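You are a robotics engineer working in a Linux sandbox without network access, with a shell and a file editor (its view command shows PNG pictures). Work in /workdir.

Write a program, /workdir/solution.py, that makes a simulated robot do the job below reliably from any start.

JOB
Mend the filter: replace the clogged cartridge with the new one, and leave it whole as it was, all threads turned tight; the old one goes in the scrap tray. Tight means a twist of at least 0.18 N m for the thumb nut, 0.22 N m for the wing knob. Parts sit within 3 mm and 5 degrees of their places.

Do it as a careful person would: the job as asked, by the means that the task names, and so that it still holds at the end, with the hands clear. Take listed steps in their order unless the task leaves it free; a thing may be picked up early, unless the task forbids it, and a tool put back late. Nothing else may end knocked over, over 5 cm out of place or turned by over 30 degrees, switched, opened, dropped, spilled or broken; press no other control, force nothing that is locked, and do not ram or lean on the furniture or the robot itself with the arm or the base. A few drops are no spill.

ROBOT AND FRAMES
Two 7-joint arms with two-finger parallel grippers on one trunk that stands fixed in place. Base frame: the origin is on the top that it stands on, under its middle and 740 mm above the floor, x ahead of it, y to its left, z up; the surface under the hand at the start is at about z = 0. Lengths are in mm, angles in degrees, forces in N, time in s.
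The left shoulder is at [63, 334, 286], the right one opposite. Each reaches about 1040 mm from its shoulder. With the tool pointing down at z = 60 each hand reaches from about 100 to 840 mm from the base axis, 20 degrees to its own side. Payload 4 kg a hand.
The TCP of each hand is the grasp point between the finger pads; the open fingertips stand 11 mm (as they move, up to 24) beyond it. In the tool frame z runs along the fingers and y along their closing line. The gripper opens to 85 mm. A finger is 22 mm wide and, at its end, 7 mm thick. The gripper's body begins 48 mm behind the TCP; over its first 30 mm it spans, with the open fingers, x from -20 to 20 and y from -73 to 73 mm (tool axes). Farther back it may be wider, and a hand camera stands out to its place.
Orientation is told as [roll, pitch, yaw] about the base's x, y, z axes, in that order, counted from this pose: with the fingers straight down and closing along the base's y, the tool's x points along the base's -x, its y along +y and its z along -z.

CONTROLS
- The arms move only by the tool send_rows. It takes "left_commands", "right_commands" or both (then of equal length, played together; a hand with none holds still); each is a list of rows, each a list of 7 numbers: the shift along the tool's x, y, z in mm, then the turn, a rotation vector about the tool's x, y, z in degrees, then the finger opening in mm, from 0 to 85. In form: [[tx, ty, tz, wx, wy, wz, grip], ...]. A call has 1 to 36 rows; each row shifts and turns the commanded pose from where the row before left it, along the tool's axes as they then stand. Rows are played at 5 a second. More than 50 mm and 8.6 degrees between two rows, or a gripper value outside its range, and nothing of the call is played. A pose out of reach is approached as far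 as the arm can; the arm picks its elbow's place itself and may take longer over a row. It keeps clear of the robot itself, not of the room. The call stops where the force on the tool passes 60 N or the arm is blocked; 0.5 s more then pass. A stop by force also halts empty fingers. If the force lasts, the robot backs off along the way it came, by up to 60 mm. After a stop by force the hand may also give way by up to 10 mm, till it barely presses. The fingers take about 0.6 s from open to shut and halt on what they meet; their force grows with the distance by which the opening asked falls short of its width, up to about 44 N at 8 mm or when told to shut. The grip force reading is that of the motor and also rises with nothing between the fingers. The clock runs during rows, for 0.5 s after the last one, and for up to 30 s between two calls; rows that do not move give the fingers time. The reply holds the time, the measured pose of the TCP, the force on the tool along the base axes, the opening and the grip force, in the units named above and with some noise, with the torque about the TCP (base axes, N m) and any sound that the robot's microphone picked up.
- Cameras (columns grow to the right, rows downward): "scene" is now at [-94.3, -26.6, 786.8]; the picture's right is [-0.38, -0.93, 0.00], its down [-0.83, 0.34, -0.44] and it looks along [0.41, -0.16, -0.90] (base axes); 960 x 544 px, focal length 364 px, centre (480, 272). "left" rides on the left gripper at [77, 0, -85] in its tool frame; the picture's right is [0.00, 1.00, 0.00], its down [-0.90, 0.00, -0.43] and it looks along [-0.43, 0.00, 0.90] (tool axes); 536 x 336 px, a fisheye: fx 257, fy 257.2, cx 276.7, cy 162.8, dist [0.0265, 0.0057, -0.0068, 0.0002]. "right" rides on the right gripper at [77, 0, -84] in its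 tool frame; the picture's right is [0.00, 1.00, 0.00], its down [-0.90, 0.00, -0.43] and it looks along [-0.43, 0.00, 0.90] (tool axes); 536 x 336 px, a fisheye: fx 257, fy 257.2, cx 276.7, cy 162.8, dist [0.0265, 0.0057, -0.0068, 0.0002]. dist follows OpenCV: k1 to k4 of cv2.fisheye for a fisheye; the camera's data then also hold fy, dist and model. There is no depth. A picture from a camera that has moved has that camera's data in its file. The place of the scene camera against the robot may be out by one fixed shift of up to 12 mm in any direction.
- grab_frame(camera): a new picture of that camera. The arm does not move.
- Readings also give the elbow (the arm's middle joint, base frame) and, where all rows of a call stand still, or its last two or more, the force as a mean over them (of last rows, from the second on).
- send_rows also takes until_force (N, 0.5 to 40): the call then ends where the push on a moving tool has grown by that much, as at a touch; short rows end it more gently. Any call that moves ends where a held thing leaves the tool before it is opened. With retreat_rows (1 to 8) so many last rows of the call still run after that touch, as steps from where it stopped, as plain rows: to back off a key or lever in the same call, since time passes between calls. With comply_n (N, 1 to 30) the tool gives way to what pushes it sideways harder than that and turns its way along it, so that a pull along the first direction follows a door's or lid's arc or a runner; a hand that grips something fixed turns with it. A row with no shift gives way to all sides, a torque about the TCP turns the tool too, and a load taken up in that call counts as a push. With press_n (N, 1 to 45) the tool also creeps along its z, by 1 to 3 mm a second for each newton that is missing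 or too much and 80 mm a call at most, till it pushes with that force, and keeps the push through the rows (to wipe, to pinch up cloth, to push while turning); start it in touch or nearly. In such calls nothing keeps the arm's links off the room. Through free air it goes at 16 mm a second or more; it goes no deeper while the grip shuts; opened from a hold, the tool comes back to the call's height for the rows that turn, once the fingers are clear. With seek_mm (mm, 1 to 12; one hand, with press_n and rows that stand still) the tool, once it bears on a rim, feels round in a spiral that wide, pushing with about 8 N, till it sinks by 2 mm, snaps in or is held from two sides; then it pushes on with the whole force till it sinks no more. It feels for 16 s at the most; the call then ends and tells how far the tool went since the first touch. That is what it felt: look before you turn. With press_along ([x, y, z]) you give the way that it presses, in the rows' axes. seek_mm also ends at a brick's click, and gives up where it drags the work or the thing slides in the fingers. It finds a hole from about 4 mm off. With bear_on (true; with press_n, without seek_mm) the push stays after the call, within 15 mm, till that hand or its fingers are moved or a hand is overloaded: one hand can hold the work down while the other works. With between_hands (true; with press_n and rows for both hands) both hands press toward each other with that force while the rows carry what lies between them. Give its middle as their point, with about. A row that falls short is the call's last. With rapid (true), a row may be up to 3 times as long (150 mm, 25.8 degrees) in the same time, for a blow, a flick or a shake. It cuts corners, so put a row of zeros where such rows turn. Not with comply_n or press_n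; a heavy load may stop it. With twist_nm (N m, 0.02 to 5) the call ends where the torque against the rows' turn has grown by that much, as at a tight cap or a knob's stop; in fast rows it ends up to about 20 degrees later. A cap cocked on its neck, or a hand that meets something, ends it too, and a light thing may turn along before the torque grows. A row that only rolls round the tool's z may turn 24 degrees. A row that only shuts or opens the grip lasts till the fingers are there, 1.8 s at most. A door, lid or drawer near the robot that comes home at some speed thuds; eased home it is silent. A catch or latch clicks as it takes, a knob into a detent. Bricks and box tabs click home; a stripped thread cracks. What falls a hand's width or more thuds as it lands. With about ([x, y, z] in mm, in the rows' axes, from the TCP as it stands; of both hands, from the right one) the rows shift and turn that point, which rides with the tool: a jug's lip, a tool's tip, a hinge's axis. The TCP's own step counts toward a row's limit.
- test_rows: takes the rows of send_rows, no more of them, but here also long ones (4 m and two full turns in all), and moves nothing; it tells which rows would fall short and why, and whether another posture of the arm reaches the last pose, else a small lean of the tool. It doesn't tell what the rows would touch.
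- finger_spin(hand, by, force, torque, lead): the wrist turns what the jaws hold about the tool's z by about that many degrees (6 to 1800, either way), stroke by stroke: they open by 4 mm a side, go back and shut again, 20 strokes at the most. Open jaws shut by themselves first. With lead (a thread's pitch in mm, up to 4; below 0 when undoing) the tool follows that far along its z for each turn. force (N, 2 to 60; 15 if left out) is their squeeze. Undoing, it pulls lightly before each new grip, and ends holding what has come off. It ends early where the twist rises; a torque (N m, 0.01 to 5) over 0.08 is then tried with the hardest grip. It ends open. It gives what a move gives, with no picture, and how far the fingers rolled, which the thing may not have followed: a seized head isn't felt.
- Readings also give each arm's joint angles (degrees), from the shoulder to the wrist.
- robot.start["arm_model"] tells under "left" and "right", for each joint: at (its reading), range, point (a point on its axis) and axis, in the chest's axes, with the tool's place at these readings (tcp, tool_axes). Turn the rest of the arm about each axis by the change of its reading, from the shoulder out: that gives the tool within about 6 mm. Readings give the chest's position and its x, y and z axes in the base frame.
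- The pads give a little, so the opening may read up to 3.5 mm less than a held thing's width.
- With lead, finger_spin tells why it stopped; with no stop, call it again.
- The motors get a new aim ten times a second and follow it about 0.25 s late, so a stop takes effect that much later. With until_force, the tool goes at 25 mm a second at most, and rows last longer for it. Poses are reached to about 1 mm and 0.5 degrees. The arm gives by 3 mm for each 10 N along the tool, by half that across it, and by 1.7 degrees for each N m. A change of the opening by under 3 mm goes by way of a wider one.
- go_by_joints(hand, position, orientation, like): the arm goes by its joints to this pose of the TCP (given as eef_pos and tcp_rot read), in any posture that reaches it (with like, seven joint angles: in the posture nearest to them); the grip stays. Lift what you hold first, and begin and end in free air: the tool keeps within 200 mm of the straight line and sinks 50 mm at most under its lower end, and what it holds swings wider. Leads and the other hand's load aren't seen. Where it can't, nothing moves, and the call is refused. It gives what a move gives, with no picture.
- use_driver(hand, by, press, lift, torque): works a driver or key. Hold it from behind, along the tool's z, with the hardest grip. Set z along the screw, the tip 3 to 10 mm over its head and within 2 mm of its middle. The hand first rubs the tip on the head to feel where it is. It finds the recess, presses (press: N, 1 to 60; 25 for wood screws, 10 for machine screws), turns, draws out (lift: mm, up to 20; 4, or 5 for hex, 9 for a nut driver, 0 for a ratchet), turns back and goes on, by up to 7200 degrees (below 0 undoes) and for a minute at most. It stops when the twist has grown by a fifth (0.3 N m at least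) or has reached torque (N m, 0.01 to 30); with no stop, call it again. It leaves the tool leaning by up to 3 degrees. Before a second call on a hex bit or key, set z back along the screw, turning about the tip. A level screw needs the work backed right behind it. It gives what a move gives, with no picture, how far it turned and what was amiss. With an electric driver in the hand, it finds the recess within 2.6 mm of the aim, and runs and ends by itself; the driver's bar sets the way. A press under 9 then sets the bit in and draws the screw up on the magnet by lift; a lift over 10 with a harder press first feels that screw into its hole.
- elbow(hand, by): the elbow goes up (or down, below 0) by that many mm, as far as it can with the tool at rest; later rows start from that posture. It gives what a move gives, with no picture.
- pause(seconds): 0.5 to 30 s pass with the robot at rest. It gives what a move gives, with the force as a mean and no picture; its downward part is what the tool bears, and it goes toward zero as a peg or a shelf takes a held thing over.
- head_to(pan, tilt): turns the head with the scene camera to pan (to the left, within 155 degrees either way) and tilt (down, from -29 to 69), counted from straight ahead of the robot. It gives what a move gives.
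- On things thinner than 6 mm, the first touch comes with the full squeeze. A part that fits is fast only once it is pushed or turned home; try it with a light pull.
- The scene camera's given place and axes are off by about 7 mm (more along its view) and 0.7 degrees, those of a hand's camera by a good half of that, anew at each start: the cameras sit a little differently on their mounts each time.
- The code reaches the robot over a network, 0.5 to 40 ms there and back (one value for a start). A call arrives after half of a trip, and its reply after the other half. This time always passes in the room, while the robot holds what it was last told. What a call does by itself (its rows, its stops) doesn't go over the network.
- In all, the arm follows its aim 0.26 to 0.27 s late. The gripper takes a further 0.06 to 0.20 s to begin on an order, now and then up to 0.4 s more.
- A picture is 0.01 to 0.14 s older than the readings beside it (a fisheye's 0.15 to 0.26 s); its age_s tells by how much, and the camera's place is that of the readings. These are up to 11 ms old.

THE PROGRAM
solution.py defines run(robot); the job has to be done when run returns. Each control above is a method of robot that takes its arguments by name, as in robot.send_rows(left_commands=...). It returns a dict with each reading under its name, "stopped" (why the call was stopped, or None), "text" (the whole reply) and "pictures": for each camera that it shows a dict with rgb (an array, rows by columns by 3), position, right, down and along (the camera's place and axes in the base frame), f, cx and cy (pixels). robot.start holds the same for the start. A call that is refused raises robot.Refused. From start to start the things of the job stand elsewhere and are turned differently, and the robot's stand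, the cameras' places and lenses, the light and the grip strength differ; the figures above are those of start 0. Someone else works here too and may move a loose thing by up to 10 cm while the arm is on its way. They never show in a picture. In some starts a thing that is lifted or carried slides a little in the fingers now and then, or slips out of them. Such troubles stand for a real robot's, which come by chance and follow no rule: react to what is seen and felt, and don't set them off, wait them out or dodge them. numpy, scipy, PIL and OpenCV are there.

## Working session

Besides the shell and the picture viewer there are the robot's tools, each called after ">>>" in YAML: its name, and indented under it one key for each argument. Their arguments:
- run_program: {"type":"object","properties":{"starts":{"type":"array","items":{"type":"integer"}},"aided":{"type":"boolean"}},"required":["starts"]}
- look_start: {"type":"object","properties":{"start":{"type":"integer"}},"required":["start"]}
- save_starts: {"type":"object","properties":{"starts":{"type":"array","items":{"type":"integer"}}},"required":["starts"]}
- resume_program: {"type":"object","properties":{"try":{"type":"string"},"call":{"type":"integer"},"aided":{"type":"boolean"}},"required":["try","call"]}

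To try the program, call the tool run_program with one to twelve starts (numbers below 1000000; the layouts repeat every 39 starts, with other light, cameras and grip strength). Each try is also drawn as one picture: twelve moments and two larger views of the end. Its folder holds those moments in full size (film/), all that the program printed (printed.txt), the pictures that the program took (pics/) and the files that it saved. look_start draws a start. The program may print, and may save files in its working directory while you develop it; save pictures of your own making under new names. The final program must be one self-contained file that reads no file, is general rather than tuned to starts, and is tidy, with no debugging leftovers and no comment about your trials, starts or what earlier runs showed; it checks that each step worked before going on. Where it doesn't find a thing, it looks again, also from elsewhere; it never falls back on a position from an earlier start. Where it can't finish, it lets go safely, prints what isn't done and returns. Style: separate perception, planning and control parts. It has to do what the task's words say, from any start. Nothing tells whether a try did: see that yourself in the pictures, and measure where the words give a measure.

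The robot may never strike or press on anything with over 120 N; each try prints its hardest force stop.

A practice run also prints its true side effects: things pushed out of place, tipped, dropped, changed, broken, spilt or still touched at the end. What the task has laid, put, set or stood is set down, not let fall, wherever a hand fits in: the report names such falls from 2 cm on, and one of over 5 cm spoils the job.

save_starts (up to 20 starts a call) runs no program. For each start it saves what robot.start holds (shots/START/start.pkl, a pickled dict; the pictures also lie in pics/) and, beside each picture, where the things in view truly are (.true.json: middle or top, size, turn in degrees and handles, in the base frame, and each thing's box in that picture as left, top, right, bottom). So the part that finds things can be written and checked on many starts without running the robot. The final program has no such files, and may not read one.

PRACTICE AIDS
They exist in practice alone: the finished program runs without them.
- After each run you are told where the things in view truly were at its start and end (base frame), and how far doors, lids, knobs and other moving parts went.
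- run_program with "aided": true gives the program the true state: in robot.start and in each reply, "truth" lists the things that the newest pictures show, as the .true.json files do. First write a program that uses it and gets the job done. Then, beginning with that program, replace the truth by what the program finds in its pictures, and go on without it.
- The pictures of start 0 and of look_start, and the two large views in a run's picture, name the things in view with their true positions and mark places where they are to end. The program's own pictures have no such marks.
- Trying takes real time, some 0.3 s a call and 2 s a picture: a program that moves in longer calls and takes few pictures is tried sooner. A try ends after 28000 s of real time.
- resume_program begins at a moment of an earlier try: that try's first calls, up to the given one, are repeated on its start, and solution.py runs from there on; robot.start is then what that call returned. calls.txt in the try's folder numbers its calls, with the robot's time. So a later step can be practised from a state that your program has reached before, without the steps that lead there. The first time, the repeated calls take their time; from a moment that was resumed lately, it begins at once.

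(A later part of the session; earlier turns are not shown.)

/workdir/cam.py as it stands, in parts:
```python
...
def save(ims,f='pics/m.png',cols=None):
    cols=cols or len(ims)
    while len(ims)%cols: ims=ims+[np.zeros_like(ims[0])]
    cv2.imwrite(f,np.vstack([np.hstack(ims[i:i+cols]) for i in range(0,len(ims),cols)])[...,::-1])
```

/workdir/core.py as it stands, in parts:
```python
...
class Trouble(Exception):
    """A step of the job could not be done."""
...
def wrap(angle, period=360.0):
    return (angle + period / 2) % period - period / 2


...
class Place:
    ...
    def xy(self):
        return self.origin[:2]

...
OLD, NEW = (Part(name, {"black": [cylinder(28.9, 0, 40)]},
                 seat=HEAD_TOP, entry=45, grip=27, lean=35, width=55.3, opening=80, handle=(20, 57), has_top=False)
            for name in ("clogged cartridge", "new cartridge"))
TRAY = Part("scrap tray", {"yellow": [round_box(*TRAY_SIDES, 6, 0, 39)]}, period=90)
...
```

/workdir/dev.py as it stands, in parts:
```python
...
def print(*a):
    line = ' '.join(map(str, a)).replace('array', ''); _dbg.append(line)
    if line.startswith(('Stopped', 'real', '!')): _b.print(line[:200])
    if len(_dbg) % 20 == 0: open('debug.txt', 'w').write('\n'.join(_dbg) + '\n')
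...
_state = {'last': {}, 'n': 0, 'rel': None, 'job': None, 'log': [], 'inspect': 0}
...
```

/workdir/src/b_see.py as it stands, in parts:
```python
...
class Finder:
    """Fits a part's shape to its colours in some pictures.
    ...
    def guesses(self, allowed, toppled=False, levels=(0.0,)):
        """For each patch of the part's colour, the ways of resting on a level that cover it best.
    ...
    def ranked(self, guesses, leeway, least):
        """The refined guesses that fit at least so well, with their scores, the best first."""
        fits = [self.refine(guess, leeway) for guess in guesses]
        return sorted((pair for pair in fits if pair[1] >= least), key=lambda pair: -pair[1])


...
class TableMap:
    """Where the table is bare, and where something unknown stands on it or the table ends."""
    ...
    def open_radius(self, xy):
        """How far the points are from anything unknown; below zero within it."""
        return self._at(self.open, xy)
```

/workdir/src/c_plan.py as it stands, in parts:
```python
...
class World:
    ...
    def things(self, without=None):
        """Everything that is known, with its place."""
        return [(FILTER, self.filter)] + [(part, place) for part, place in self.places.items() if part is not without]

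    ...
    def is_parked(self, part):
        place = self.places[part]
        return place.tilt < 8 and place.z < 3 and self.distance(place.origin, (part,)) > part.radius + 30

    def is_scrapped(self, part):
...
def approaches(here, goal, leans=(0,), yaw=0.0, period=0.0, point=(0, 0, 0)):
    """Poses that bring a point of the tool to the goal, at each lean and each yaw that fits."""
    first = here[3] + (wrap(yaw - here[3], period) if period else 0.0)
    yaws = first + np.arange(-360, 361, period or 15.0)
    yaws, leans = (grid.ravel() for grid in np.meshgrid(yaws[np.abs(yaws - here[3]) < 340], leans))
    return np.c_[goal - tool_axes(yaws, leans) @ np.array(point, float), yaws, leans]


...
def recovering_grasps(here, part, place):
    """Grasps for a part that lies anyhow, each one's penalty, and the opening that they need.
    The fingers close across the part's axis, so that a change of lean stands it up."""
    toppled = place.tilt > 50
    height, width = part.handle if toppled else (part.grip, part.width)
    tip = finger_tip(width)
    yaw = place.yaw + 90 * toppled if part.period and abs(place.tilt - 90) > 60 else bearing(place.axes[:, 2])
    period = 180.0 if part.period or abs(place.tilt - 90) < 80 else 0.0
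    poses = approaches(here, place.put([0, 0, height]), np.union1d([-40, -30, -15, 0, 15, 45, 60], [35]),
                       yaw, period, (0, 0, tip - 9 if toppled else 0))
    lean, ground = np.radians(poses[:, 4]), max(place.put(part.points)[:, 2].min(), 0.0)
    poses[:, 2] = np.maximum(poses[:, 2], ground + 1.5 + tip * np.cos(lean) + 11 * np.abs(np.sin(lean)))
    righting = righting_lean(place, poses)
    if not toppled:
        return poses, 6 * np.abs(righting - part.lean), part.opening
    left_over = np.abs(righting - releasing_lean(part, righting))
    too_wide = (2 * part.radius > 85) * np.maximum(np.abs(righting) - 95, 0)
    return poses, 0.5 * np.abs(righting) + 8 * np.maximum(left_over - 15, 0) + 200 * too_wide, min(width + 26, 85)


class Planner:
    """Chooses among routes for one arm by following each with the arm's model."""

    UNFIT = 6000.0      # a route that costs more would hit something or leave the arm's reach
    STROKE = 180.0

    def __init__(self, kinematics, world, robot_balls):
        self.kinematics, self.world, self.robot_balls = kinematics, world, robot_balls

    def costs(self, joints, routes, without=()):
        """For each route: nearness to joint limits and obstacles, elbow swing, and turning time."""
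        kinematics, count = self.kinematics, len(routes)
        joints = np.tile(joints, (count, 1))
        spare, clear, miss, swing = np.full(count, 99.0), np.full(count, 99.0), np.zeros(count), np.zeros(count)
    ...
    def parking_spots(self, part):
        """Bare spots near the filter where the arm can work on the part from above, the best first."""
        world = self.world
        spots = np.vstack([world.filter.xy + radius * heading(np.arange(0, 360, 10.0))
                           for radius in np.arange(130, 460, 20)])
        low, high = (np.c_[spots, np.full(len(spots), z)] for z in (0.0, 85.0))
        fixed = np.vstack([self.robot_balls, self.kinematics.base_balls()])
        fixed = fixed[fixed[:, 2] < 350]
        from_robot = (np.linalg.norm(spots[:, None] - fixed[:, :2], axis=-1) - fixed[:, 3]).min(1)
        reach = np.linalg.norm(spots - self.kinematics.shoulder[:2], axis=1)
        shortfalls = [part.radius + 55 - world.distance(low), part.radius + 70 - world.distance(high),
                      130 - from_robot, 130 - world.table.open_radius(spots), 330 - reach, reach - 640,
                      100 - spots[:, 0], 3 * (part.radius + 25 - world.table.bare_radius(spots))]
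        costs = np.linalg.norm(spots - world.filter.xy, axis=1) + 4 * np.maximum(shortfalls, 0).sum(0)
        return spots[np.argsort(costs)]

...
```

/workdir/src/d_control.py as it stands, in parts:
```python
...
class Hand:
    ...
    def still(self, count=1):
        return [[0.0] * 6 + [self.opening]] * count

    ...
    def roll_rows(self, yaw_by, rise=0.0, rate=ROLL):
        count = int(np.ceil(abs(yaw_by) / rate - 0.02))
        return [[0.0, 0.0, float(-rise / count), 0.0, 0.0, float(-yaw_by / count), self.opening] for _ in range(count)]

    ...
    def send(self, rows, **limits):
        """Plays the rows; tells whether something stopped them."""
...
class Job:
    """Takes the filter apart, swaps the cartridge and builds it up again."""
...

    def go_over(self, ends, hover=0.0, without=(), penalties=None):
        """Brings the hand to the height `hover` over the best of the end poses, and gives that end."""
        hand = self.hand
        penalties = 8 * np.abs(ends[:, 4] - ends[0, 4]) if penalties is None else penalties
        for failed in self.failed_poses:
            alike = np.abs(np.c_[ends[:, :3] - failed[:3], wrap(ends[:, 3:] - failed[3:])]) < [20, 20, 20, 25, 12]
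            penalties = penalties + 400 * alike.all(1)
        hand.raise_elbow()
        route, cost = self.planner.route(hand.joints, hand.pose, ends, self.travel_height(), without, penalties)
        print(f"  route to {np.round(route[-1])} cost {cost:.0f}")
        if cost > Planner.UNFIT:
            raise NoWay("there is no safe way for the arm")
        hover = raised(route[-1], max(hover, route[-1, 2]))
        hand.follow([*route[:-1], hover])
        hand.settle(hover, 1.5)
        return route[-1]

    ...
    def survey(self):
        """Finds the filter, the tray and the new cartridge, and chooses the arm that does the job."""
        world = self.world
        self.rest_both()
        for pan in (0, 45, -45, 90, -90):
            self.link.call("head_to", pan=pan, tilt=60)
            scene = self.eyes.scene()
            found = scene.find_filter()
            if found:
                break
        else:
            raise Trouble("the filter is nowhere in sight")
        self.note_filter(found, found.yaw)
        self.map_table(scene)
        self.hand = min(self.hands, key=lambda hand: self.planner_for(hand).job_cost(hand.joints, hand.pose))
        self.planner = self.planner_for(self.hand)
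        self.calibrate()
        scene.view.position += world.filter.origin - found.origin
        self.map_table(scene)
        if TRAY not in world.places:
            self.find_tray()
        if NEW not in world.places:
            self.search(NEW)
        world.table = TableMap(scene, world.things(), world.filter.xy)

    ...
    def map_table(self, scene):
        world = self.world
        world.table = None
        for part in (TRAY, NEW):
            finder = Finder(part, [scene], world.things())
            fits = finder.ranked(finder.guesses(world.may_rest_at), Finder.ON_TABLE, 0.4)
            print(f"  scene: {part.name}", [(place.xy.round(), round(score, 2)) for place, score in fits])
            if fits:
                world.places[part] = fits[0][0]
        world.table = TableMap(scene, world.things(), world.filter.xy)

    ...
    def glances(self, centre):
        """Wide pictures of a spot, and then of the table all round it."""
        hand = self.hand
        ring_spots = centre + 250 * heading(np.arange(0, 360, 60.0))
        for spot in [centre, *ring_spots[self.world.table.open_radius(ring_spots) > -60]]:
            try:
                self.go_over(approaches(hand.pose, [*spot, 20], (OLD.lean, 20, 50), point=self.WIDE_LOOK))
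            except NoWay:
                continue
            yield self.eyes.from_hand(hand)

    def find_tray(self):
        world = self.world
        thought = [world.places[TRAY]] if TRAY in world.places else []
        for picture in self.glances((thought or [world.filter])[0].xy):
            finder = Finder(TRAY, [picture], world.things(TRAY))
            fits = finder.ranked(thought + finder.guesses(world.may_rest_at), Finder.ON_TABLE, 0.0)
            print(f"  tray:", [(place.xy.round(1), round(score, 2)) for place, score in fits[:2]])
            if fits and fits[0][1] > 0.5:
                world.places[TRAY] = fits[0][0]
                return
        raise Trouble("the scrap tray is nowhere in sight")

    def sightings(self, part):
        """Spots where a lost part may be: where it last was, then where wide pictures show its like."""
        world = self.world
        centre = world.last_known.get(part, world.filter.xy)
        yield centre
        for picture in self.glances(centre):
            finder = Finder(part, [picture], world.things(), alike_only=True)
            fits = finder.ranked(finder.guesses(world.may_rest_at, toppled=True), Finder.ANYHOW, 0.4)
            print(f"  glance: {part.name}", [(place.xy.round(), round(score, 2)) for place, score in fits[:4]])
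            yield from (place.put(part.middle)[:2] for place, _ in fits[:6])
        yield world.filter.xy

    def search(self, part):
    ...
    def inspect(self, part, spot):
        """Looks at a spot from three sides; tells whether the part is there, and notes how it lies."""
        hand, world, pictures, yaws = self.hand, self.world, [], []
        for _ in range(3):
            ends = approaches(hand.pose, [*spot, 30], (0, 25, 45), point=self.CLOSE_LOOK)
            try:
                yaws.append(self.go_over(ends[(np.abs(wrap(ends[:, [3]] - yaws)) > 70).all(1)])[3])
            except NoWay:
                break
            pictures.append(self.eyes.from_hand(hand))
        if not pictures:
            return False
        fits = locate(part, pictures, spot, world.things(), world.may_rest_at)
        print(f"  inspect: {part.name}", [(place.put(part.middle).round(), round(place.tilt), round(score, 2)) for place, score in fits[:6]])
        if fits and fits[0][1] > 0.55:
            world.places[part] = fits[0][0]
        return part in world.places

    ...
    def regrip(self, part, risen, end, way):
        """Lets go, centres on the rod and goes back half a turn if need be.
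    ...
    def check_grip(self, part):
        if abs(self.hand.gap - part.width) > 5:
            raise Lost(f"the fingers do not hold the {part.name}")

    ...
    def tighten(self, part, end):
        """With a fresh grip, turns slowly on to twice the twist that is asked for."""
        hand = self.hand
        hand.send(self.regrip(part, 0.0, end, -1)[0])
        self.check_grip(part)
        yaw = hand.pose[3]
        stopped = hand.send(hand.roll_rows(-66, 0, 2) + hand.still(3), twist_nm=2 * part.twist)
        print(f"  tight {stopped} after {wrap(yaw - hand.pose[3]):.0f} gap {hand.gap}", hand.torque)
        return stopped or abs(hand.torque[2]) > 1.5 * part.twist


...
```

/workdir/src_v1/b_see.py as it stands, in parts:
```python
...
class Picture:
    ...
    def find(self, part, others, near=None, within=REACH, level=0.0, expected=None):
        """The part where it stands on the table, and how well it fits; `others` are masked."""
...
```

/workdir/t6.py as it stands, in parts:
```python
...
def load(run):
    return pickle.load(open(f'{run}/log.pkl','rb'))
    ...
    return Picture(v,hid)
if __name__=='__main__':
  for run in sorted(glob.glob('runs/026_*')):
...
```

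```bash
cd /workdir && python3 - <<'EOF'
import re
def sub(f,a,b,n=1):
    s=open(f).read(); assert s.count(a)>=1,(f,a); assert n!=1 or s.count(a)==1,(f,a,s.count(a)); open(f,'w').write(s.replace(a,b))
c='src/c_plan.py'; d='src/d_control.py'
sub(c,"> part.radius + 30\n","> part.radius + 20\n")
sub(c,"""        return spots[np.argsort(costs)]""","""        return spots[np.argsort(costs + 5000 * (shortfalls[0] > 25))]""")
sub(c,"6 * np.abs(righting - part.lean)","15 * np.abs(righting - part.lean)")
sub(c,"""    UNFIT = 6000.0      # a route that costs more would hit something or leave the arm's reach
""","""    UNFIT = 6000.0      # a route that costs more would hit something or leave the arm's reach
    RISKY = 1200.0      # a route that costs more is not worth a picture
""")
sub(d,"def go_over(self, ends, hover=0.0, without=(), penalties=None):","def go_over(self, ends, hover=0.0, without=(), penalties=None, limit=Planner.UNFIT):")
sub(d,"if cost > Planner.UNFIT:","if cost > limit:")
sub(d,"""        if TRAY not in world.places:
            self.find_tray()
        if NEW not in world.places:
            self.search(NEW)
""","""        for part in (TRAY, NEW):
            if part not in world.places:
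                self.find(part)
""")
sub(d,"""        world = self.world
        world.table = None
        for part in (TRAY, NEW):
            finder = Finder(part, [scene], world.things())
            fits = finder.ranked(finder.guesses(world.may_rest_at), Finder.ON_TABLE, 0.4)
            print(f"  scene: {part.name}", [(place.xy.round(), round(score, 2)) for place, score in fits])
            if fits:
                world.places[part] = fits[0][0]
""","""        \"\"\"Maps the table, with the tray and the new cartridge where they are seen to stand free on it.\"\"\"
        world = self.world
        world.table = None
        for part in (TRAY, NEW):
            finder = Finder(part, [scene], world.things())
            for place, score in finder.ranked(finder.guesses(world.may_rest_at), Finder.ON_TABLE, 0.5):
                table = TableMap(scene, world.things() + [(part, place)], world.filter.xy)
                print(f"  scene: {part.name}", place.xy.round(), round(score, 2), table.open_radius(place.xy))
                if table.open_radius(place.xy) > 55:
                    world.places[part] = place
                    break
""")
sub(d,"""                self.go_over(approaches(hand.pose, [*spot, 20], (OLD.lean, 20, 50), point=self.WIDE_LOOK))
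""","""                self.go_over(approaches(hand.pose, [*spot, 20], (OLD.lean, 20, 50), point=self.WIDE_LOOK),
                             limit=Planner.RISKY)
""")
sub(d,"""    def find_tray(self):
        world = self.world
        thought = [world.places[TRAY]] if TRAY in world.places else []
        for picture in self.glances((thought or [world.filter])[0].xy):
            finder = Finder(TRAY, [picture], world.things(TRAY))
            fits = finder.ranked(thought + finder.guesses(world.may_rest_at), Finder.ON_TABLE, 0.0)
            print(f"  tray:", [(place.xy.round(1), round(score, 2)) for place, score in fits[:2]])
            if fits and fits[0][1] > 0.5:
                world.places[TRAY] = fits[0][0]
                return
        raise Trouble("the scrap tray is nowhere in sight")
""","""    def find(self, part):
        \"\"\"Finds a thing that stands on the table, from where it is thought to be or from the filter.\"\"\"
        world = self.world
        thought = [world.places[part]] if part in world.places else []
        for picture in self.glances((thought or [world.filter])[0].xy):
            finder = Finder(part, [picture], world.things(part))
            fits = finder.ranked(thought + finder.guesses(world.may_rest_at), Finder.ON_TABLE, 0.0)
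            print(f"  find: {part.name}", [(place.xy.round(1), round(score, 2)) for place, score in fits[:3]])
            if fits and fits[0][1] > (0.5 if part is TRAY else 0.75):
                world.places[part] = fits[0][0]
                return
        raise Trouble(f"the {part.name} is nowhere in sight")
""")
sub(d,"self.find_tray()","self.find(TRAY)",2)
sub(d,"centre = world.last_known.get(part, world.filter.xy)","centre = world.last_known[part]")
sub(d,"""                yaws.append(self.go_over(ends[(np.abs(wrap(ends[:, [3]] - yaws)) > 70).all(1)])[3])
""","""                yaws.append(self.go_over(ends[(np.abs(wrap(ends[:, [3]] - yaws)) > 70).all(1)], limit=Planner.RISKY)[3])
""")
sub(d,"""        hand.send(self.regrip(part, 0.0, end, -1)[0])
        self.check_grip(part)
        yaw = hand.pose[3]
        stopped = hand.send(hand.roll_rows(-66, 0, 2) + hand.still(3), twist_nm=2 * part.twist)
        print(f"  tight {stopped} after""","""        hand.send(self.regrip(part, 0.0, end, -1)[0] + hand.still(3))
        self.check_grip(part)
        yaw = hand.pose[3]
        missing = float(np.clip(2 * part.twist - hand.torque[2], 1.2 * part.twist, 2.6 * part.twist))
        stopped = hand.send(hand.roll_rows(-66, 0, 2) + hand.still(3), twist_nm=missing)
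        print(f"  tight {stopped} {missing:.2f} after""")
EOF
cat > only_survey.py <<'EOF'

Job.steps = lambda self: [("find the filter", self.survey)]
def _report(self):
    T=_state['last']; W=self.world
    out=[f"{p.name[:3]} {np.linalg.norm(W.places[p].xy-T[p.name]['centre'][:2]):.0f}" for p in (TRAY,NEW) if p in W.places and p.name in T]
    print('!', self.hand.side, out, [l.split('] ')[-1] for l in _dbg if 'scene:' in l][-2:], 'finds', sum('find:' in l for l in _dbg))
_survey=Job.survey
def _s(self):
    _survey(self); _report(self)
Job.survey=_s
EOF
python3 mk.py dev.py sab.py && python3 -c "import solution"
```

```text
(no output)
```

>>> run_program:
  starts: [25,3,9,15,18,2]
  aided: true

```text
start 25: the program ran to its end; ended at 637 s after 295 calls; force stops 0; side effects: none; picture: runs/030_start25/film.png
truly, at the start (base frame, mm): new cartridge middle [727.0, -98.0, 20.0], turned 33.0 degrees; filter bowl middle [600.0, -85.0, 72.0], turned 0.0 degrees; thumb nut middle [600.0, -85.0, 84.0], turned 0.0 degrees; wing knob middle [600.0, -85.0, 128.0], turned 0.0 degrees; clogged cartridge middle [600.0, -85.0, 55.0], turned 0.0 degrees; scrap tray top [866.0, -68.0, 4.0], turned 171.0 degrees
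truly, at the end (base frame, mm): new cartridge middle [578.0, 166.0, 28.0], turned 98.0 degrees; filter bowl middle [403.0, -156.0, 44.0], turned 0.0 degrees; thumb nut middle [685.0, -232.0, 10.0], turned 7.0 degrees; wing knob middle [574.0, -233.0, 12.0], turned 46.0 degrees; clogged cartridge middle [869.0, -68.0, 24.0], turned -66.0 degrees; scrap tray top [866.0, -68.0, 4.0], turned 171.0 degrees
! test drop clogged cartridge topple from [ 455.   37.   60. -195.  -35.]
! test drop new cartridge near from [ 593.  -51.  190. -145.   35.]
Stopped: the new cartridge is nowhere in sight. Not done: fit the new cartridge; turn the thumb nut tight; fit the bowl; turn the wing knob tight; draw back.
real time 907 calls 295 clock 637.1 slips 0 seeks 0

start 3: the program ran to its end; ended at 525 s after 253 calls; force stops 0; side effects: filter new is still touched; picture: runs/030_start3/film.png
truly, at the start (base frame, mm): new cartridge middle [114.0, -84.0, 20.0], turned 131.0 degrees; filter bowl middle [165.0, 50.0, 72.0], turned -90.0 degrees; thumb nut middle [165.0, 50.0, 84.0], turned -90.0 degrees; wing knob middle [165.0, 50.0, 128.0], turned -90.0 degrees; clogged cartridge middle [165.0, 50.0, 55.0], turned -90.0 degrees; scrap tray top [220.0, -270.0, 4.0], turned -90.0 degrees; leaflet middle [517.0, -69.0, 133.0], turned -99.0 degrees
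truly, at the end (base frame, mm): new cartridge middle [20.0, -265.0, 28.0], turned -115.0 degrees; filter bowl middle [311.0, 78.0, 44.0], turned -90.0 degrees; thumb nut middle [295.0, -58.0, 10.0], turned -127.0 degrees; wing knob middle [222.0, -108.0, 12.0], turned -59.0 degrees; clogged cartridge middle [223.0, -270.0, 24.0], turned 104.0 degrees; scrap tray top [220.0, -270.0, 4.0], turned -90.0 degrees
! test drop clogged cartridge topple from [390. 319.  70.  75. -35.]
! test drop new cartridge near from [152.  -9. 190.  16.  35.]
Stopped: the new cartridge is nowhere in sight. Not done: fit the new cartridge; turn the thumb nut tight; fit the bowl; turn the wing knob tight; draw back.
real time 758 calls 253 clock 524.9 slips 0 seeks 0

start 9: the program ran to its end; ended at 1042 s after 484 calls; force stops 0; side effects: none; picture: runs/030_start9/film.png
truly, at the start (base frame, mm): new cartridge middle [309.0, -149.0, 20.0], turned -89.0 degrees; filter bowl middle [185.0, -200.0, 72.0], turned 90.0 degrees; thumb nut middle [185.0, -200.0, 84.0], turned 90.0 degrees; wing knob middle [185.0, -200.0, 128.0], turned 90.0 degrees; clogged cartridge middle [185.0, -200.0, 55.0], turned 90.0 degrees; scrap tray top [130.0, 120.0, 4.0], turned 90.0 degrees
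truly, at the end (base frame, mm): new cartridge middle [185.0, -200.0, 55.0], turned -9.0 degrees; filter bowl middle [184.0, -200.0, 72.0], turned 80.0 degrees; thumb nut middle [185.0, -200.0, 84.0], turned 169.0 degrees; wing knob middle [249.0, -19.0, 10.0], turned 179.0 degrees; clogged cartridge middle [130.0, 119.0, 24.0], turned 144.0 degrees; scrap tray top [130.0, 120.0, 4.0], turned 90.0 degrees
! test drop clogged cartridge near from [ 182. -178.  190.   74.   35.]
! test drop new cartridge near from [ 127. -138.  190.   45.   35.]
! test drop thumb nut near from [  93. -219.  190. -150.    0.]
! test drop bowl topple from [ 330. -322.   84.   71.   80.]
! test drop wing knob rod from [ 192. -203.  190.   83.   -0.]
Stopped: the left arm fell short of its aim. Not done: turn the wing knob tight; draw back.
real time 1481 calls 484 clock 1041.8 slips 0 seeks 0

start 15: the program ran to its end; ended at 624 s after 295 calls; force stops 0; side effects: none; picture: runs/030_start15/film.png
truly, at the start (base frame, mm): new cartridge middle [202.0, -28.0, 20.0], turned -132.0 degrees; filter bowl middle [115.0, 150.0, 72.0], turned -90.0 degrees; thumb nut middle [115.0, 150.0, 84.0], turned -90.0 degrees; wing knob middle [115.0, 150.0, 128.0], turned -90.0 degrees; clogged cartridge middle [115.0, 150.0, 55.0], turned -90.0 degrees; scrap tray top [170.0, -170.0, 4.0], turned -90.0 degrees; leaflet middle [424.0, 239.0, 133.0], turned -87.0 degrees; scrap tray middle [170.0, -170.0, 20.0], turned -90.0 degrees
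truly, at the end (base frame, mm): new cartridge middle [116.0, 150.0, 55.0], turned -146.0 degrees; filter bowl middle [429.0, -113.0, 44.0], turned -106.0 degrees; thumb nut middle [244.0, 126.0, 10.0], turned -179.0 degrees; wing knob middle [321.0, -204.0, 12.0], turned -163.0 degrees; clogged cartridge middle [173.0, -170.0, 24.0], turned 15.0 degrees; scrap tray top [170.0, -170.0, 4.0], turned -90.0 degrees; leaflet middle [424.0, 239.0, 133.0], turned -87.0 degrees
! test drop clogged cartridge topple from [244.  75.  66. -75. -45.]
! test drop new cartridge rod from [110. 149. 190. -60.  35.]
! test drop thumb nut near from [ 97.  52. 190. -75.  -0.]
Stopped: the thumb nut is nowhere in sight. Not done: turn the thumb nut tight; fit the bowl; turn the wing knob tight; draw back.
real time 910 calls 295 clock 623.7 slips 0 seeks 0

start 18: the program ran to its end; ended at 573 s after 264 calls; force stops 0; side effects: none; picture: runs/030_start18/film.png
truly, at the start (base frame, mm): new cartridge middle [696.0, 40.0, 20.0], turned 172.0 degrees; filter bowl middle [600.0, -85.0, 72.0], turned 0.0 degrees; thumb nut middle [600.0, -85.0, 84.0], turned 0.0 degrees; wing knob middle [600.0, -85.0, 128.0], turned 0.0 degrees; clogged cartridge middle [600.0, -85.0, 55.0], turned 0.0 degrees; scrap tray top [920.0, -30.0, 4.0], turned 0.0 degrees; leaflet middle [610.0, 235.0, 133.0], turned -14.0 degrees
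truly, at the end (base frame, mm): new cartridge middle [411.0, -132.0, 27.0], turned 167.0 degrees; filter bowl middle [695.0, -250.0, 44.0], turned 1.0 degrees; thumb nut middle [442.0, -28.0, 10.0], turned 68.0 degrees; wing knob middle [573.0, -234.0, 12.0], turned 36.0 degrees; clogged cartridge middle [921.0, -31.0, 24.0], turned -19.0 degrees; scrap tray top [920.0, -30.0, 4.0], turned 0.0 degrees; leaflet middle [610.0, 235.0, 133.0], turned -14.0 degrees
! test drop clogged cartridge topple from [ 440. -143.   63. -195.  -45.]
! test drop new cartridge topple from [ 440. -143.   68. -105.  -45.]
Stopped: the new cartridge is nowhere in sight. Not done: fit the new cartridge; turn the thumb nut tight; fit the bowl; turn the wing knob tight; draw back.
real time 795 calls 264 clock 572.7 slips 0 seeks 0

start 2: the program ran to its end; ended at 921 s after 445 calls; force stops 0; side effects: none; picture: runs/030_start2/film.png
truly, at the start (base frame, mm): new cartridge middle [299.0, -164.0, 20.0], turned -22.0 degrees; filter bowl middle [215.0, 0.0, 72.0], turned -90.0 degrees; thumb nut middle [215.0, 0.0, 84.0], turned -90.0 degrees; wing knob middle [215.0, 0.0, 128.0], turned -90.0 degrees; clogged cartridge middle [215.0, 0.0, 55.0], turned -90.0 degrees; scrap tray top [270.0, -320.0, 4.0], turned -90.0 degrees; leaflet middle [631.0, 102.0, 133.0], turned -99.0 degrees; scrap tray middle [270.0, -320.0, 20.0], turned -90.0 degrees
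truly, at the end (base frame, mm): new cartridge middle [215.0, 1.0, 55.0], turned -39.0 degrees; filter bowl middle [215.0, 0.0, 72.0], turned -111.0 degrees; thumb nut middle [215.0, 0.0, 84.0], turned -161.0 degrees; wing knob middle [-83.0, 63.0, 12.0], turned 12.0 degrees; clogged cartridge middle [271.0, -321.0, 24.0], turned -150.0 degrees; scrap tray top [270.0, -320.0, 4.0], turned -90.0 degrees
! test drop clogged cartridge topple from [362. -84.  61.  15. -35.]
! test drop new cartridge topple from [362. -84.  76.  60. -35.]
! test drop thumb nut near from [ 210.   25.  190. -256.   -0.]
! test drop bowl rod from [ 216.    0.  255. -230.    0.]
! test drop wing knob rod from [ 205.    7.  190. -232.    0.]
Stopped: there is no safe way for the arm. Not done: turn the wing knob tight; draw back.
real time 1302 calls 445 clock 921.3 slips 0 seeks 0
```

```bash
cd /workdir && for s in 25 3 18; do echo "== $s"; sed -n '/fit the new/,$p' runs/030_start$s/debug.txt | grep -v "risen\|  left \|state" | cut -c1-170 | head -48; done
```

```text
== 25
fit the new cartridge (464 s)
  route to [ 727.  -97.   27. -220.   35.] cost 196
  hand: new cartridge [(([726.8, -97. ]), 0.95), (([726.8, -97. ]), 0.94)]
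  hand: new cartridge [(([727.4, -96.9]), 0.84), (([727.4, -96.9]), 0.84)]
    [call 219 t=483.1] in hand new cartridge: off [ 0.2  0.5 -0.2] tilt 0 tcp z 67.5 gap 54.9
  route to [ 593.  -51.  190. -145.   35.] cost 15
! test drop new cartridge near from [ 593.  -51.  190. -145.   35.]
    [call 222 send_rows] stopped=None heard=thud []
    [call 222 t=490.7] MOVED new cartridge: [594.0, -50.0, 183.0] -> [577.0, 150.0, 28.0] tilt 90 yaw 93.0 [594.  -49.9 190.7]
    [call 223 t=492.1] MOVED new cartridge: [577.0, 150.0, 28.0] -> [578.0, 166.0, 28.0] tilt 90 yaw 98.0 [593.9 -49.9 190.7]
  test drop
  route to [ 633.  -22.  206. -145.    0.] cost 8
  route to [ 631.  -81.  206. -220.    0.] cost 20
  route to [577.  -5. 206. -70.   0.] cost 32
  inspect: new cartridge [(([601., -84.,  72.]), 23, 0.02), (([599., -85.,  75.]), 22, 0.02), (([601., -87.,  70.]), 20, 0.02)]
  route to [ 413. -117.  251. -160.   35.] cost 25
  glance: new cartridge []
  route to [ 687. -162.  251. -145.   35.] cost 4
  glance: new cartridge []
  route to [ 562.   55.  251. -145.   35.] cost 4
  glance: new cartridge [(([ 718., -402.]), 0.49), (([ 721., -405.]), 0.46), (([ 757., -407.]), 0.45)]
  route to [ 713. -365.  206.  -85.    0.] cost 79
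  route to [ 709. -323.  188. -265.   45.] cost 999
  route to [ 670. -405.  206.  -10.    0.] cost 6887
  inspect: new cartridge []
  route to [ 346.   18.  251. -130.   35.] cost 18
  glance: new cartridge [(([ 603., -407.]), 0.52), (([ 606., -398.]), 0.51), (([ 598., -400.]), 0.45)]
  route to [ 596. -367.  206.  -85.    0.] cost 120
  route to [ 592. -324.  188. -265.   45.] cost 1089
  route to [ 646. -398.  206. -160.    0.] cost 6631
  inspect: new cartridge []
  route to [ 163. -117.  251. -160.   35.] cost 73
  glance: new cartridge []
  route to [ 294. -186.  251. -205.   35.] cost 57
  glance: new cartridge []
  route to [ 527. -285.  251. -175.   35.] cost 3
  glance: new cartridge [(([558., 154.]), 0.4), (([598., 158.]), 0.4)]
  route to [ 595.  111.  206. -250.    0.] cost 48
  route to [586.  66. 188. -85.  45.] cost 511
  route to [ 493.  124.  188. -160.   45.] cost 1018
  inspect: new cartridge [(([578., 167.,  27.]), 90, 0.39), (([578., 167.,  27.]), 90, 0.39), (([572., 173.,  34.]), 84, 0.29), (([572., 173.,  34.]), 96, 0.29), (([576.,
Stopped: the new cartridge is nowhere in sight. Not done: fit the new cartridge; turn the thumb nut tight; fit the bowl; turn the wing knob tight; draw back.
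real time 907 calls 295 clock 637.1 slips 0 seeks 0
== 3
fit the new cartridge (435 s)
  route to [ 112.  -82.   27. -374.   35.] cost 306
  hand: new cartridge [(([114.5, -84.1]), 0.97), (([114.5, -84.1]), 0.97)]
  hand: new cartridge [(([114.3, -84.2]), 0.99), (([114.3, -84.2]), 0.99)]
    [call 208 t=454.5] in hand new cartridge: off [0.4 0.9 0.3] tilt 0 tcp z 65.6 gap 55.9
  route to [152.  -9. 190.  16.  35.] cost 59
! test drop new cartridge near from [152.  -9. 190.  16.  35.]
    [call 211 send_rows] stopped=None heard=thud []
    [call 211 t=459.4] MOVED new cartridge: [151.0, -10.0, 183.0] -> [35.0, -253.0, 28.0] tilt 90 yaw 65.0 [151.1  -9.5 190.5]
    [call 212 t=460.8] MOVED new cartridge: [35.0, -253.0, 28.0] -> [24.0, -261.0, 28.0] tilt 90 yaw -112.0 [151.1  -9.5 190.5]
  test drop
  route to [139. -56. 206.  76.   0.] cost 17
  route to [193. -33. 206. 151.   0.] cost 21
  route to [ 185.   25.  206. -134.    0.] cost 52
  inspect: new cartridge [(([165.,  59.,  61.]), 29, 0.01), (([164.,  45.,  81.]), 7, 0.01), (([165.,  47.,  77.]), 19, 0.01)]
  route to [  14.  125.  251. -224.   35.] cost 90
  glance: new cartridge [(([   8., -238.]), 0.72), (([  31., -256.]), 0.71), (([   8., -248.]), 0.7), (([  46., -248.]), 0.7)]
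  route to [ 117. -245.  188. -359.   45.] cost 1350
  route to [ 215.   38.  251. -194.   35.] cost 64
  glance: new cartridge []
  route to [ 228.   21.  251. -104.   35.] cost 76
  glance: new cartridge []
  route to [ -96.  238.  293. -194.   20.] cost 228
  glance: new cartridge []
  route to [-285.   38.  251. -194.   35.] cost 90
  glance: new cartridge []
  route to [-212. -165.  194. -194.   50.] cost 197
  glance: new cartridge [(([  52., -284.]), 0.75), (([  33., -267.]), 0.67), (([  13., -250.]), 0.5)]
  route to [  62. -105.  194. -209.   50.] cost 7072
  route to [  77.   73.  188. -194.   45.] cost 7067
Stopped: the new cartridge is nowhere in sight. Not done: fit the new cartridge; turn the thumb nut tight; fit the bowl; turn the wing knob tight; draw back.
    [call 250 send_rows] stopped=None heard=None ["left hand out of reach, approached as far as the arm can: row 7 (row 7: the arm would meet the robot's body; short by 2
    [call 250] left off aim 647.8 mm 92.6 deg, 25 rows, q [ 130.7   21.    -5.4   80.6   34.5   88.  -108.2]
    [call 251 send_rows] stopped=None heard=None ["left hand out of reach, approached as far as the arm can: row 1 (row 1: the arm would meet the robot's body; short by 2
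    [call 251] left off aim 648.3 mm 92.6 deg, 33 rows, q [ 130.7   21.2   -5.4   80.4   34.5   88.2 -108.2]
    [call 252 send_rows] stopped=None heard=None ["left hand out of reach, approached as far as the arm can: row 1 (row 1: the arm would meet the robot's body; short by 2
    [call 252] left off aim 648.4 mm 92.6 deg, 33 rows, q [ 130.7   21.2   -5.4   80.4   34.5   88.2 -108.2]
    [call 253 send_rows] stopped=None heard=None ["left hand out of reach, approached as far as the arm can: row 1 (row 1: the arm would meet the robot's body; short by 1
    [call 253] left off aim 648.3 mm 92.6 deg, 33 rows, q [ 130.7   21.2   -5.4   80.4   34.5   88.2 -108.2]
real time 758 calls 253 clock 524.9 slips 0 seeks 0
== 18
fit the new cartridge (440 s)
  route to [ 692.   35.   27. -105.   35.] cost 28
  hand: new cartridge [(([696.1,  39.5]), 0.99), (([696.1,  39.5]), 0.99)]
  hand: new cartridge [(([696.3,  39.8]), 1.0), (([696.3,  39.8]), 1.0)]
    [call 204 t=457.0] in hand new cartridge: off [0.  0.2 0.5] tilt 0 tcp z 67.2 gap 55.6
  route to [ 440. -143.   68. -105.  -45.] cost 68
! test drop new cartridge topple from [ 440. -143.   68. -105.  -45.]
    [call 208 t=467.6] MOVED new cartridge: [438.0, -149.0, 67.0] -> [411.0, -132.0, 27.0] tilt 90 yaw 167.0 [ 440.  -143.3   67.9]
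  test drop
  route to [ 474. -109.  206. -135.    0.] cost 13
  route to [ 482. -167.  206. -210.    0.] cost 16
  route to [ 416. -102.  206.  -60.    0.] cost 39
  inspect: new cartridge [(([ 409., -129.,   25.]), 91, 0.22), (([ 409., -129.,   25.]), 89, 0.22), (([ 419., -129.,   31.]), 84, 0.14), (([ 419., -129.,   31.]), 96, 0.1
  route to [ 248. -143.  251. -180.   35.] cost 58
  glance: new cartridge []
  route to [ 504. -193.  251. -165.   35.] cost 3
  glance: new cartridge []
  route to [ 429.  -63.  251. -135.   35.] cost 6
  glance: new cartridge [(([434., 467.]), 0.44), (([ 408., -152.]), 0.42), (([ 414., -117.]), 0.42), (([437., 444.]), 0.4)]
  route to [ 361.  433.  188. -150.   45.] cost 6888
  route to [ 363.  406.  188. -165.   45.] cost 6058
  route to [ 365. -113.  251.  -75.   35.] cost 49
  glance: new cartridge [(([ 407., -152.]), 0.46), (([ 416., -113.]), 0.46), (([ 407., -152.]), 0.46), (([ 416., -114.]), 0.46)]
  route to [ 357. -240.  251.  -30.   35.] cost 63
  glance: new cartridge [(([ 430., -129.]), 0.46), (([ 397., -128.]), 0.44)]
  route to [ 348. -238.  293. -285.   20.] cost 224
  glance: new cartridge []
  route to [ 379. -310.  251.  165.   35.] cost 31
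  glance: new cartridge []
  route to [ 646.  -73.  206. -165.    0.] cost 11
  route to [600. -37. 206. -90.   0.] cost 21
  route to [ 624. -127.  206. -240.    0.] cost 33
  inspect: new cartridge [(([595., -91.,  68.]), 32, 0.01), (([597., -89.,  74.]), 30, 0.01), (([602., -86.,  79.]), 41, 0.01)]
Stopped: the new cartridge is nowhere in sight. Not done: fit the new cartridge; turn the thumb nut tight; fit the bowl; turn the wing knob tight; draw back.
real time 795 calls 264 clock 572.7 slips 0 seeks 0
```

```bash
cd /workdir && cat > lg.py <<'EOF'
# montage of logged pictures: lg.py cols run:first:last[:where] ...
from t6 import *
def annotate(im,text):
    im=np.ascontiguousarray(im); cv2.putText(im,text,(4,14),0,.5,(255,0,0),1); return im
if __name__=='__main__':
    ims=[]
    for a in sys.argv[2:]:
        r,a,b,*w=a.split(':'); L=load('runs/'+r)
        ims+=[annotate(cv2.resize((255*(np.asarray(e['pic']['rgb'])/255)**.75).astype(np.uint8),(536,336)),f"{r} {e['n']} {e['where']} {e['part']}") for e in L if int(a)<=e['n']<=int(b) and (not w or w[0] in e['where'])]
    save(ims,cols=int(sys.argv[1]))
EOF
python3 lg.py 3 030_start18:205:222:inspect 030_start25:280:300:inspect 030_start3:222:250:glances
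```

```text
(no output)
```

View /workdir/pics/m.png

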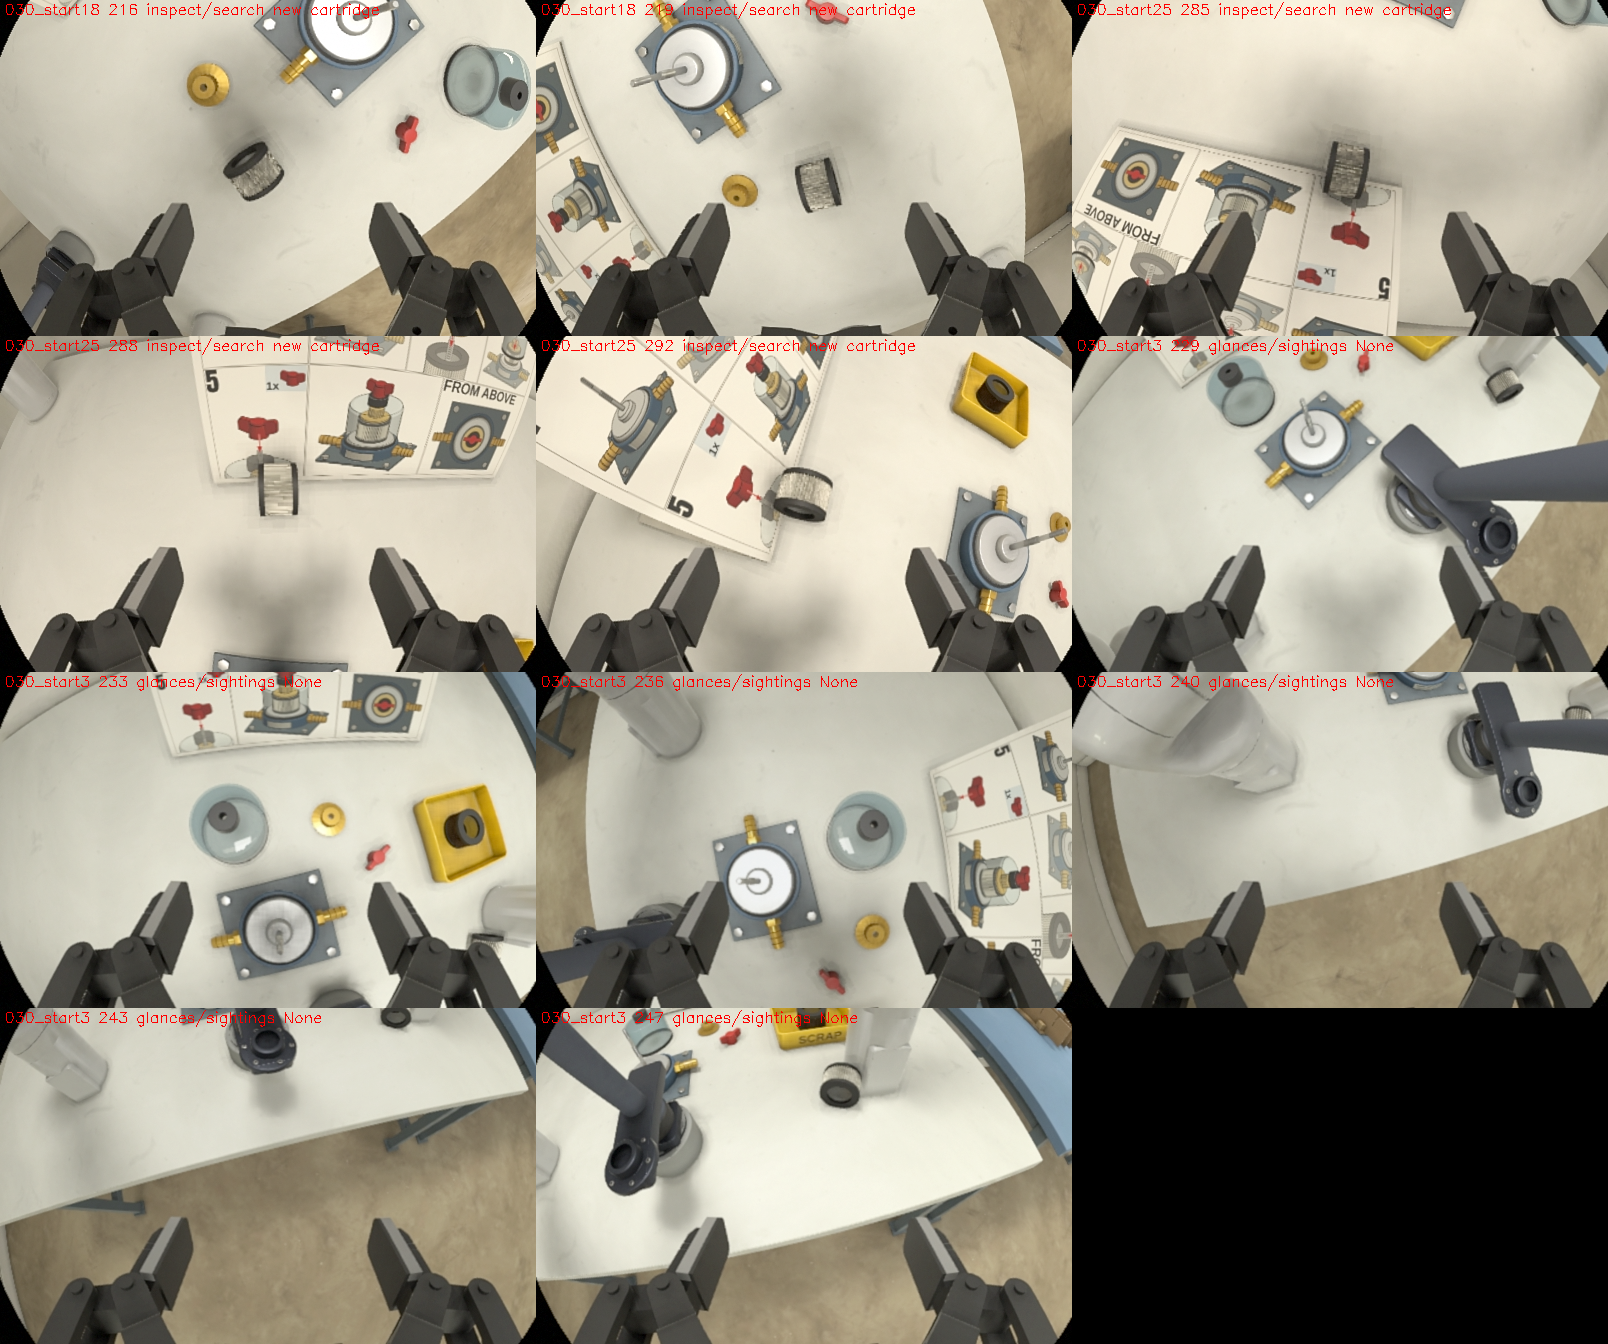

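```bash
cd /workdir && grep -h -B3 -A2 "left the tool\|slipped" runs/02[78]_*/debug.txt runs/02[78]_*/printed.txt 2>/dev/null | cut -c1-190 | head -70
```

```text
    [call 120] right off aim 5.8 mm 0.2 deg, 8 rows, q [ 30.9  50.3 -72.3  95.7  50.3  72.9  36.5] ["right joints allow a turn about the tool's z of: [290.0, -150.0]"]
    [call 121] right off aim 4.4 mm 0.2 deg, 4 rows, q [ 30.7  48.7 -73.5  93.7  48.3  75.3  37.9] ["right joints allow a turn about the tool's z of: [290.0, -150.0]"]
  route to [337. 144.  29.] yaw -15 lean 0 cost 30
    [call 125 send_rows] stopped=stopped in row 10 (right hand): the held thing left the tool; the commanded pose is now the measured one heard=thud []
    [call 125 t=327.1] in hand thumb nut: [  6.4   6.6 -81.    0. ] tcp z 91.0 gap 0.0
  the thumb nut slipped from the fingers
  route to [215.  99. 260.] yaw -90 lean 20 cost 14
  hand: thumb nut [345.9 146.6] 0 0.90
--
    [call 151 t=377.2] in hand clogged cartridge: [ 2.9  0.1 -7.  14. ] tcp z 261.0 gap 54.4
  hand: scrap tray [133.   92.6] 87 0.07
  route to [139. 257. 260.] yaw -0 lean 20 cost 587
    [call 153 send_rows] stopped=stopped in row 9 (left hand): the held thing left the tool; the commanded pose is now the measured one heard=thud []
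    [call 153 t=380.6] in hand clogged cartridge: [ -10.8  -16.5 -241.6    0. ] tcp z 261.6 gap 0.2
  the clogged cartridge slipped from the fingers
  route to [ 184. -200.  260.] yaw 72 lean 20 cost 8
  hand: clogged cartridge [-148.7 -149.1] 7 0.27
--
  hand: bowl [349.2 160.3] -6 0.95
    [call 297 t=576.2] in hand filter bowl: [ -2.    0.1 -54.1   0. ] tcp z 138.1 gap 33.0
  route to [215.   1. 127.] yaw 134 lean 0 cost 10
    [call 300 send_rows] stopped=stopped in row 11 (left hand): the held thing left the tool; the commanded pose is now the measured one heard=thud []
    [call 300 t=580.4] in hand filter bowl: [ -60.2  -83.1 -200.8   87. ] tcp z 248.8 gap 0.1
  the bowl slipped from the fingers
  route to [215.   1. 260.] yaw 120 lean 20 cost 9
  hand: bowl [699.4  56.9] 9 0.39
```

```bash
cd /workdir && echo == 15; sed -n '/test drop thumb/,$p' runs/030_start15/debug.txt | grep -v "risen\|  left \|state" | cut -c1-170 | head -36;  for s in 9 2; do echo "== $s"; sed -n '/test drop wing/,$p' runs/030_start$s/debug.txt | grep -v "risen\|  left \|state" | cut -c1-190 | head -30; done
```

```text
== 15
! test drop thumb nut near from [ 97.  52. 190. -75.  -0.]
    [call 239 send_rows] stopped=None heard=thud []
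    [call 239 t=516.7] MOVED thumb nut: [97.0, 51.0, 169.0] -> [244.0, 126.0, 10.0] tilt 0 yaw -179.0 [ 96.3  52.1 189.7]
  test drop
  route to [ 84.  98. 206. -75.   0.] cost 8
  route to [ 138.   76.  206. -150.    0.] cost 21
  route to [ 130.   18.  206. -225.    0.] cost 58
  inspect: thumb nut [(([114., 121., 142.]), 60, 0.0), (([112., 154.,  88.]), 2, 0.0), (([114., 150.,  93.]), 0, 0.0)]
  route to [232. -84. 251. -45.  35.] cost 99
  glance: thumb nut [(([245., 129.]), 0.86), (([245., 127.]), 0.85), (([244., 117.]), 0.79), (([243., 116.]), 0.77)]
  route to [245.  39. 188. -90.  45.] cost 1702
  route to [ 396. -134.  251.  -75.   35.] cost 87
  glance: thumb nut [(([244., 127.]), 0.8), (([244., 127.]), 0.78), (([244., 127.]), 0.78), (([251., 115.]), 0.73)]
  route to [ 171.   83.  251. -105.   35.] cost 246
  glance: thumb nut [(([251., 127.]), 0.68), (([249., 126.]), 0.66), (([249., 126.]), 0.65), (([252., 127.]), 0.63)]
  route to [138. 172. 251. -30.  35.] cost 94
  glance: thumb nut [(([244., 125.]), 0.89), (([243., 126.]), 0.84), (([239., 127.]), 0.83), (([239., 127.]), 0.79)]
  route to [ 13. -45. 251. -30.  35.] cost 58
  glance: thumb nut []
  route to [108. -29. 251.  45.  35.] cost 135
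  glance: thumb nut []
  route to [ 172.   22.  251. -255.   35.] cost 114
  glance: thumb nut [(([242., 123.]), 0.86), (([244., 125.]), 0.84), (([241., 121.]), 0.83), (([240., 119.]), 0.8)]
  route to [ 148.  184.  206. -135.    0.] cost 26
  route to [ 156.  126.  206. -210.    0.] cost 48
  route to [ 66. 150. 206.  -0.   0.] cost 46
  inspect: thumb nut [(([212., 125.,  31.]), 77, 0.16), (([163., 132.,  90.]), 105, 0.06), (([150., 136., 105.]), 96, 0.06), (([137., 138., 119.]), 75, 0.03), (([143., 13
Stopped: the thumb nut is nowhere in sight. Not done: turn the thumb nut tight; fit the bowl; turn the wing knob tight; draw back.
real time 910 calls 295 clock 623.7 slips 0 seeks 0
== 9
! test drop wing knob rod from [ 192. -203.  190.   83.   -0.]
    [call 435 send_rows] stopped=None heard=thud []
    [call 435 t=940.4] MOVED wing knob: [191.0, -201.0, 175.0] -> [454.0, -283.0, 10.0] tilt 90 yaw -93.0 [ 190.  -202.4  190.3]
  test drop
  route to [ 209. -247.  206.  113.    0.] cost 9
  route to [ 238. -196.  206. -172.    0.] cost 30
  route to [ 152. -174.  206. -397.    0.] cost 72
  inspect: wing knob [(([ 184., -200.,  136.]), 0, 0.0), (([ 184., -200.,  142.]), 0, 0.0), (([ 184., -200.,  128.]), 0, 0.0)]
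  route to [163. -12. 251.  98.  35.] cost 30
  glance: wing knob [(([ 429., -273.]), 0.66), (([-139., -305.]), 0.64), (([-144., -308.]), 0.62), (([ 417., -262.]), 0.62)]
  route to [ 421. -247.  210. -232.   25.] cost 213
  route to [ 412. -283.  210. -157.   25.] cost 1102
  route to [ 459. -246.  210. -307.   25.] cost 4622
  inspect: wing knob [(([ 452., -283.,    3.]), 88, 0.78), (([ 452., -283.,    2.]), 89, 0.76), (([ 452., -283.,    2.]), 87, 0.76), (([ 452., -283.,    4.]), 88, 0.76)]
  route to [ 450. -283.   26. -184.   35.] cost 1245
    [call 470 t=1003.5] in hand wing knob: off [ 5.6 -0.2 -4.2] tilt 90 tcp z 56.8 gap 46.4
  route to [ 242.  -40.   34. -139.   65.] cost 1750
    [call 472 send_rows] stopped=None heard=None ['left hand out of reach, approached as far as the arm can: row 21 (row 21: the arm would meet the other arm; short by 34.']
    [call 472] left off aim 104.2 mm 0.4 deg, 25 rows, q [ 101.9   52.9   16.1   82.7   33.8   93.1 -140.9]
    [call 473 send_rows] stopped=None heard=None ['left hand out of reach, approached as far as the arm can: row 1 (row 1: the arm would meet the other arm; short by 16.0 ']
    [call 473] left off aim 103.1 mm 0.4 deg, 6 rows, q [ 101.9   52.9   16.1   82.8   33.8   93.  -140.9]
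    [call 474 send_rows] stopped=None heard=None ['left hand out of reach, approached as far as the arm can: row 1 (row 1: the arm would meet the other arm; short by 17.0 ']
    [call 474] left off aim 103.0 mm 0.4 deg, 6 rows, q [ 101.9   52.9   16.1   82.8   33.8   93.  -140.9]
    [call 475 send_rows] stopped=None heard=None ['left hand out of reach, approached as far as the arm can: row 1 (row 1: the arm would meet the other arm; short by 17.0 ']
    [call 475] left off aim 103.0 mm 0.4 deg, 6 rows, q [ 101.9   52.9   16.1   82.8   33.8   93.  -140.9]
Stopped: the left arm fell short of its aim. Not done: turn the wing knob tight; draw back.
  route to [ 242.  -40.   33. -259.    0.] cost 27
    [call 479 t=1032.5] MOVED wing knob: [242.0, -36.0, 15.0] -> [249.0, -19.0, 10.0] tilt 90 yaw 179.0 [243.1 -40.4  29.7]
real time 1481 calls 484 clock 1041.8 slips 0 seeks 0
== 2
! test drop wing knob rod from [ 205.    7.  190. -232.    0.]
    [call 422 t=881.5] MOVED wing knob: [206.0, 7.0, 174.0] -> [-82.0, 59.0, 13.0] tilt 158 yaw 12.0 [205.5   7.4 189.7]
    [call 423 t=882.8] MOVED wing knob: [-82.0, 59.0, 13.0] -> [-83.0, 63.0, 12.0] tilt 180 yaw 12.0 [205.5   7.4 189.7]
  test drop
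  route to [ 235.  -30.  206. -232.    0.] cost 5
  route to [ 177.  -31.  206. -307.    0.] cost 20
  route to [250.  26. 206. 203.   0.] cost 38
  inspect: wing knob [(([215.,   1., 136.]), 0, 0.0), (([215.,   1., 142.]), 0, 0.0), (([215.,   1., 128.]), 0, 0.0)]
  route to [  51.  123.  251. -217.   35.] cost 71
  glance: wing knob [(([-80.,  66.]), 0.78), (([-75.,  56.]), 0.64), (([-83.,  58.]), 0.61), (([-68.,  59.]), 0.59)]
  route to [ -43.   91.  206. -142.    0.] cost 447
  route to [-117.  144.  188. -247.   45.] cost 1704
  inspect: wing knob [(([-104.,   48.,  -28.]), 52, 0.71), (([-91.,  57.,   3.]), 70, 0.48), (([-86.,  63.,  23.]), 116, 0.48), (([-77.,  69.,  36.]), 31, 0.46)]
  route to [-108.   46.   23. -155.    0.] cost 6138
Stopped: there is no safe way for the arm. Not done: turn the wing knob tight; draw back.
real time 1302 calls 445 clock 921.3 slips 0 seeks 0
```

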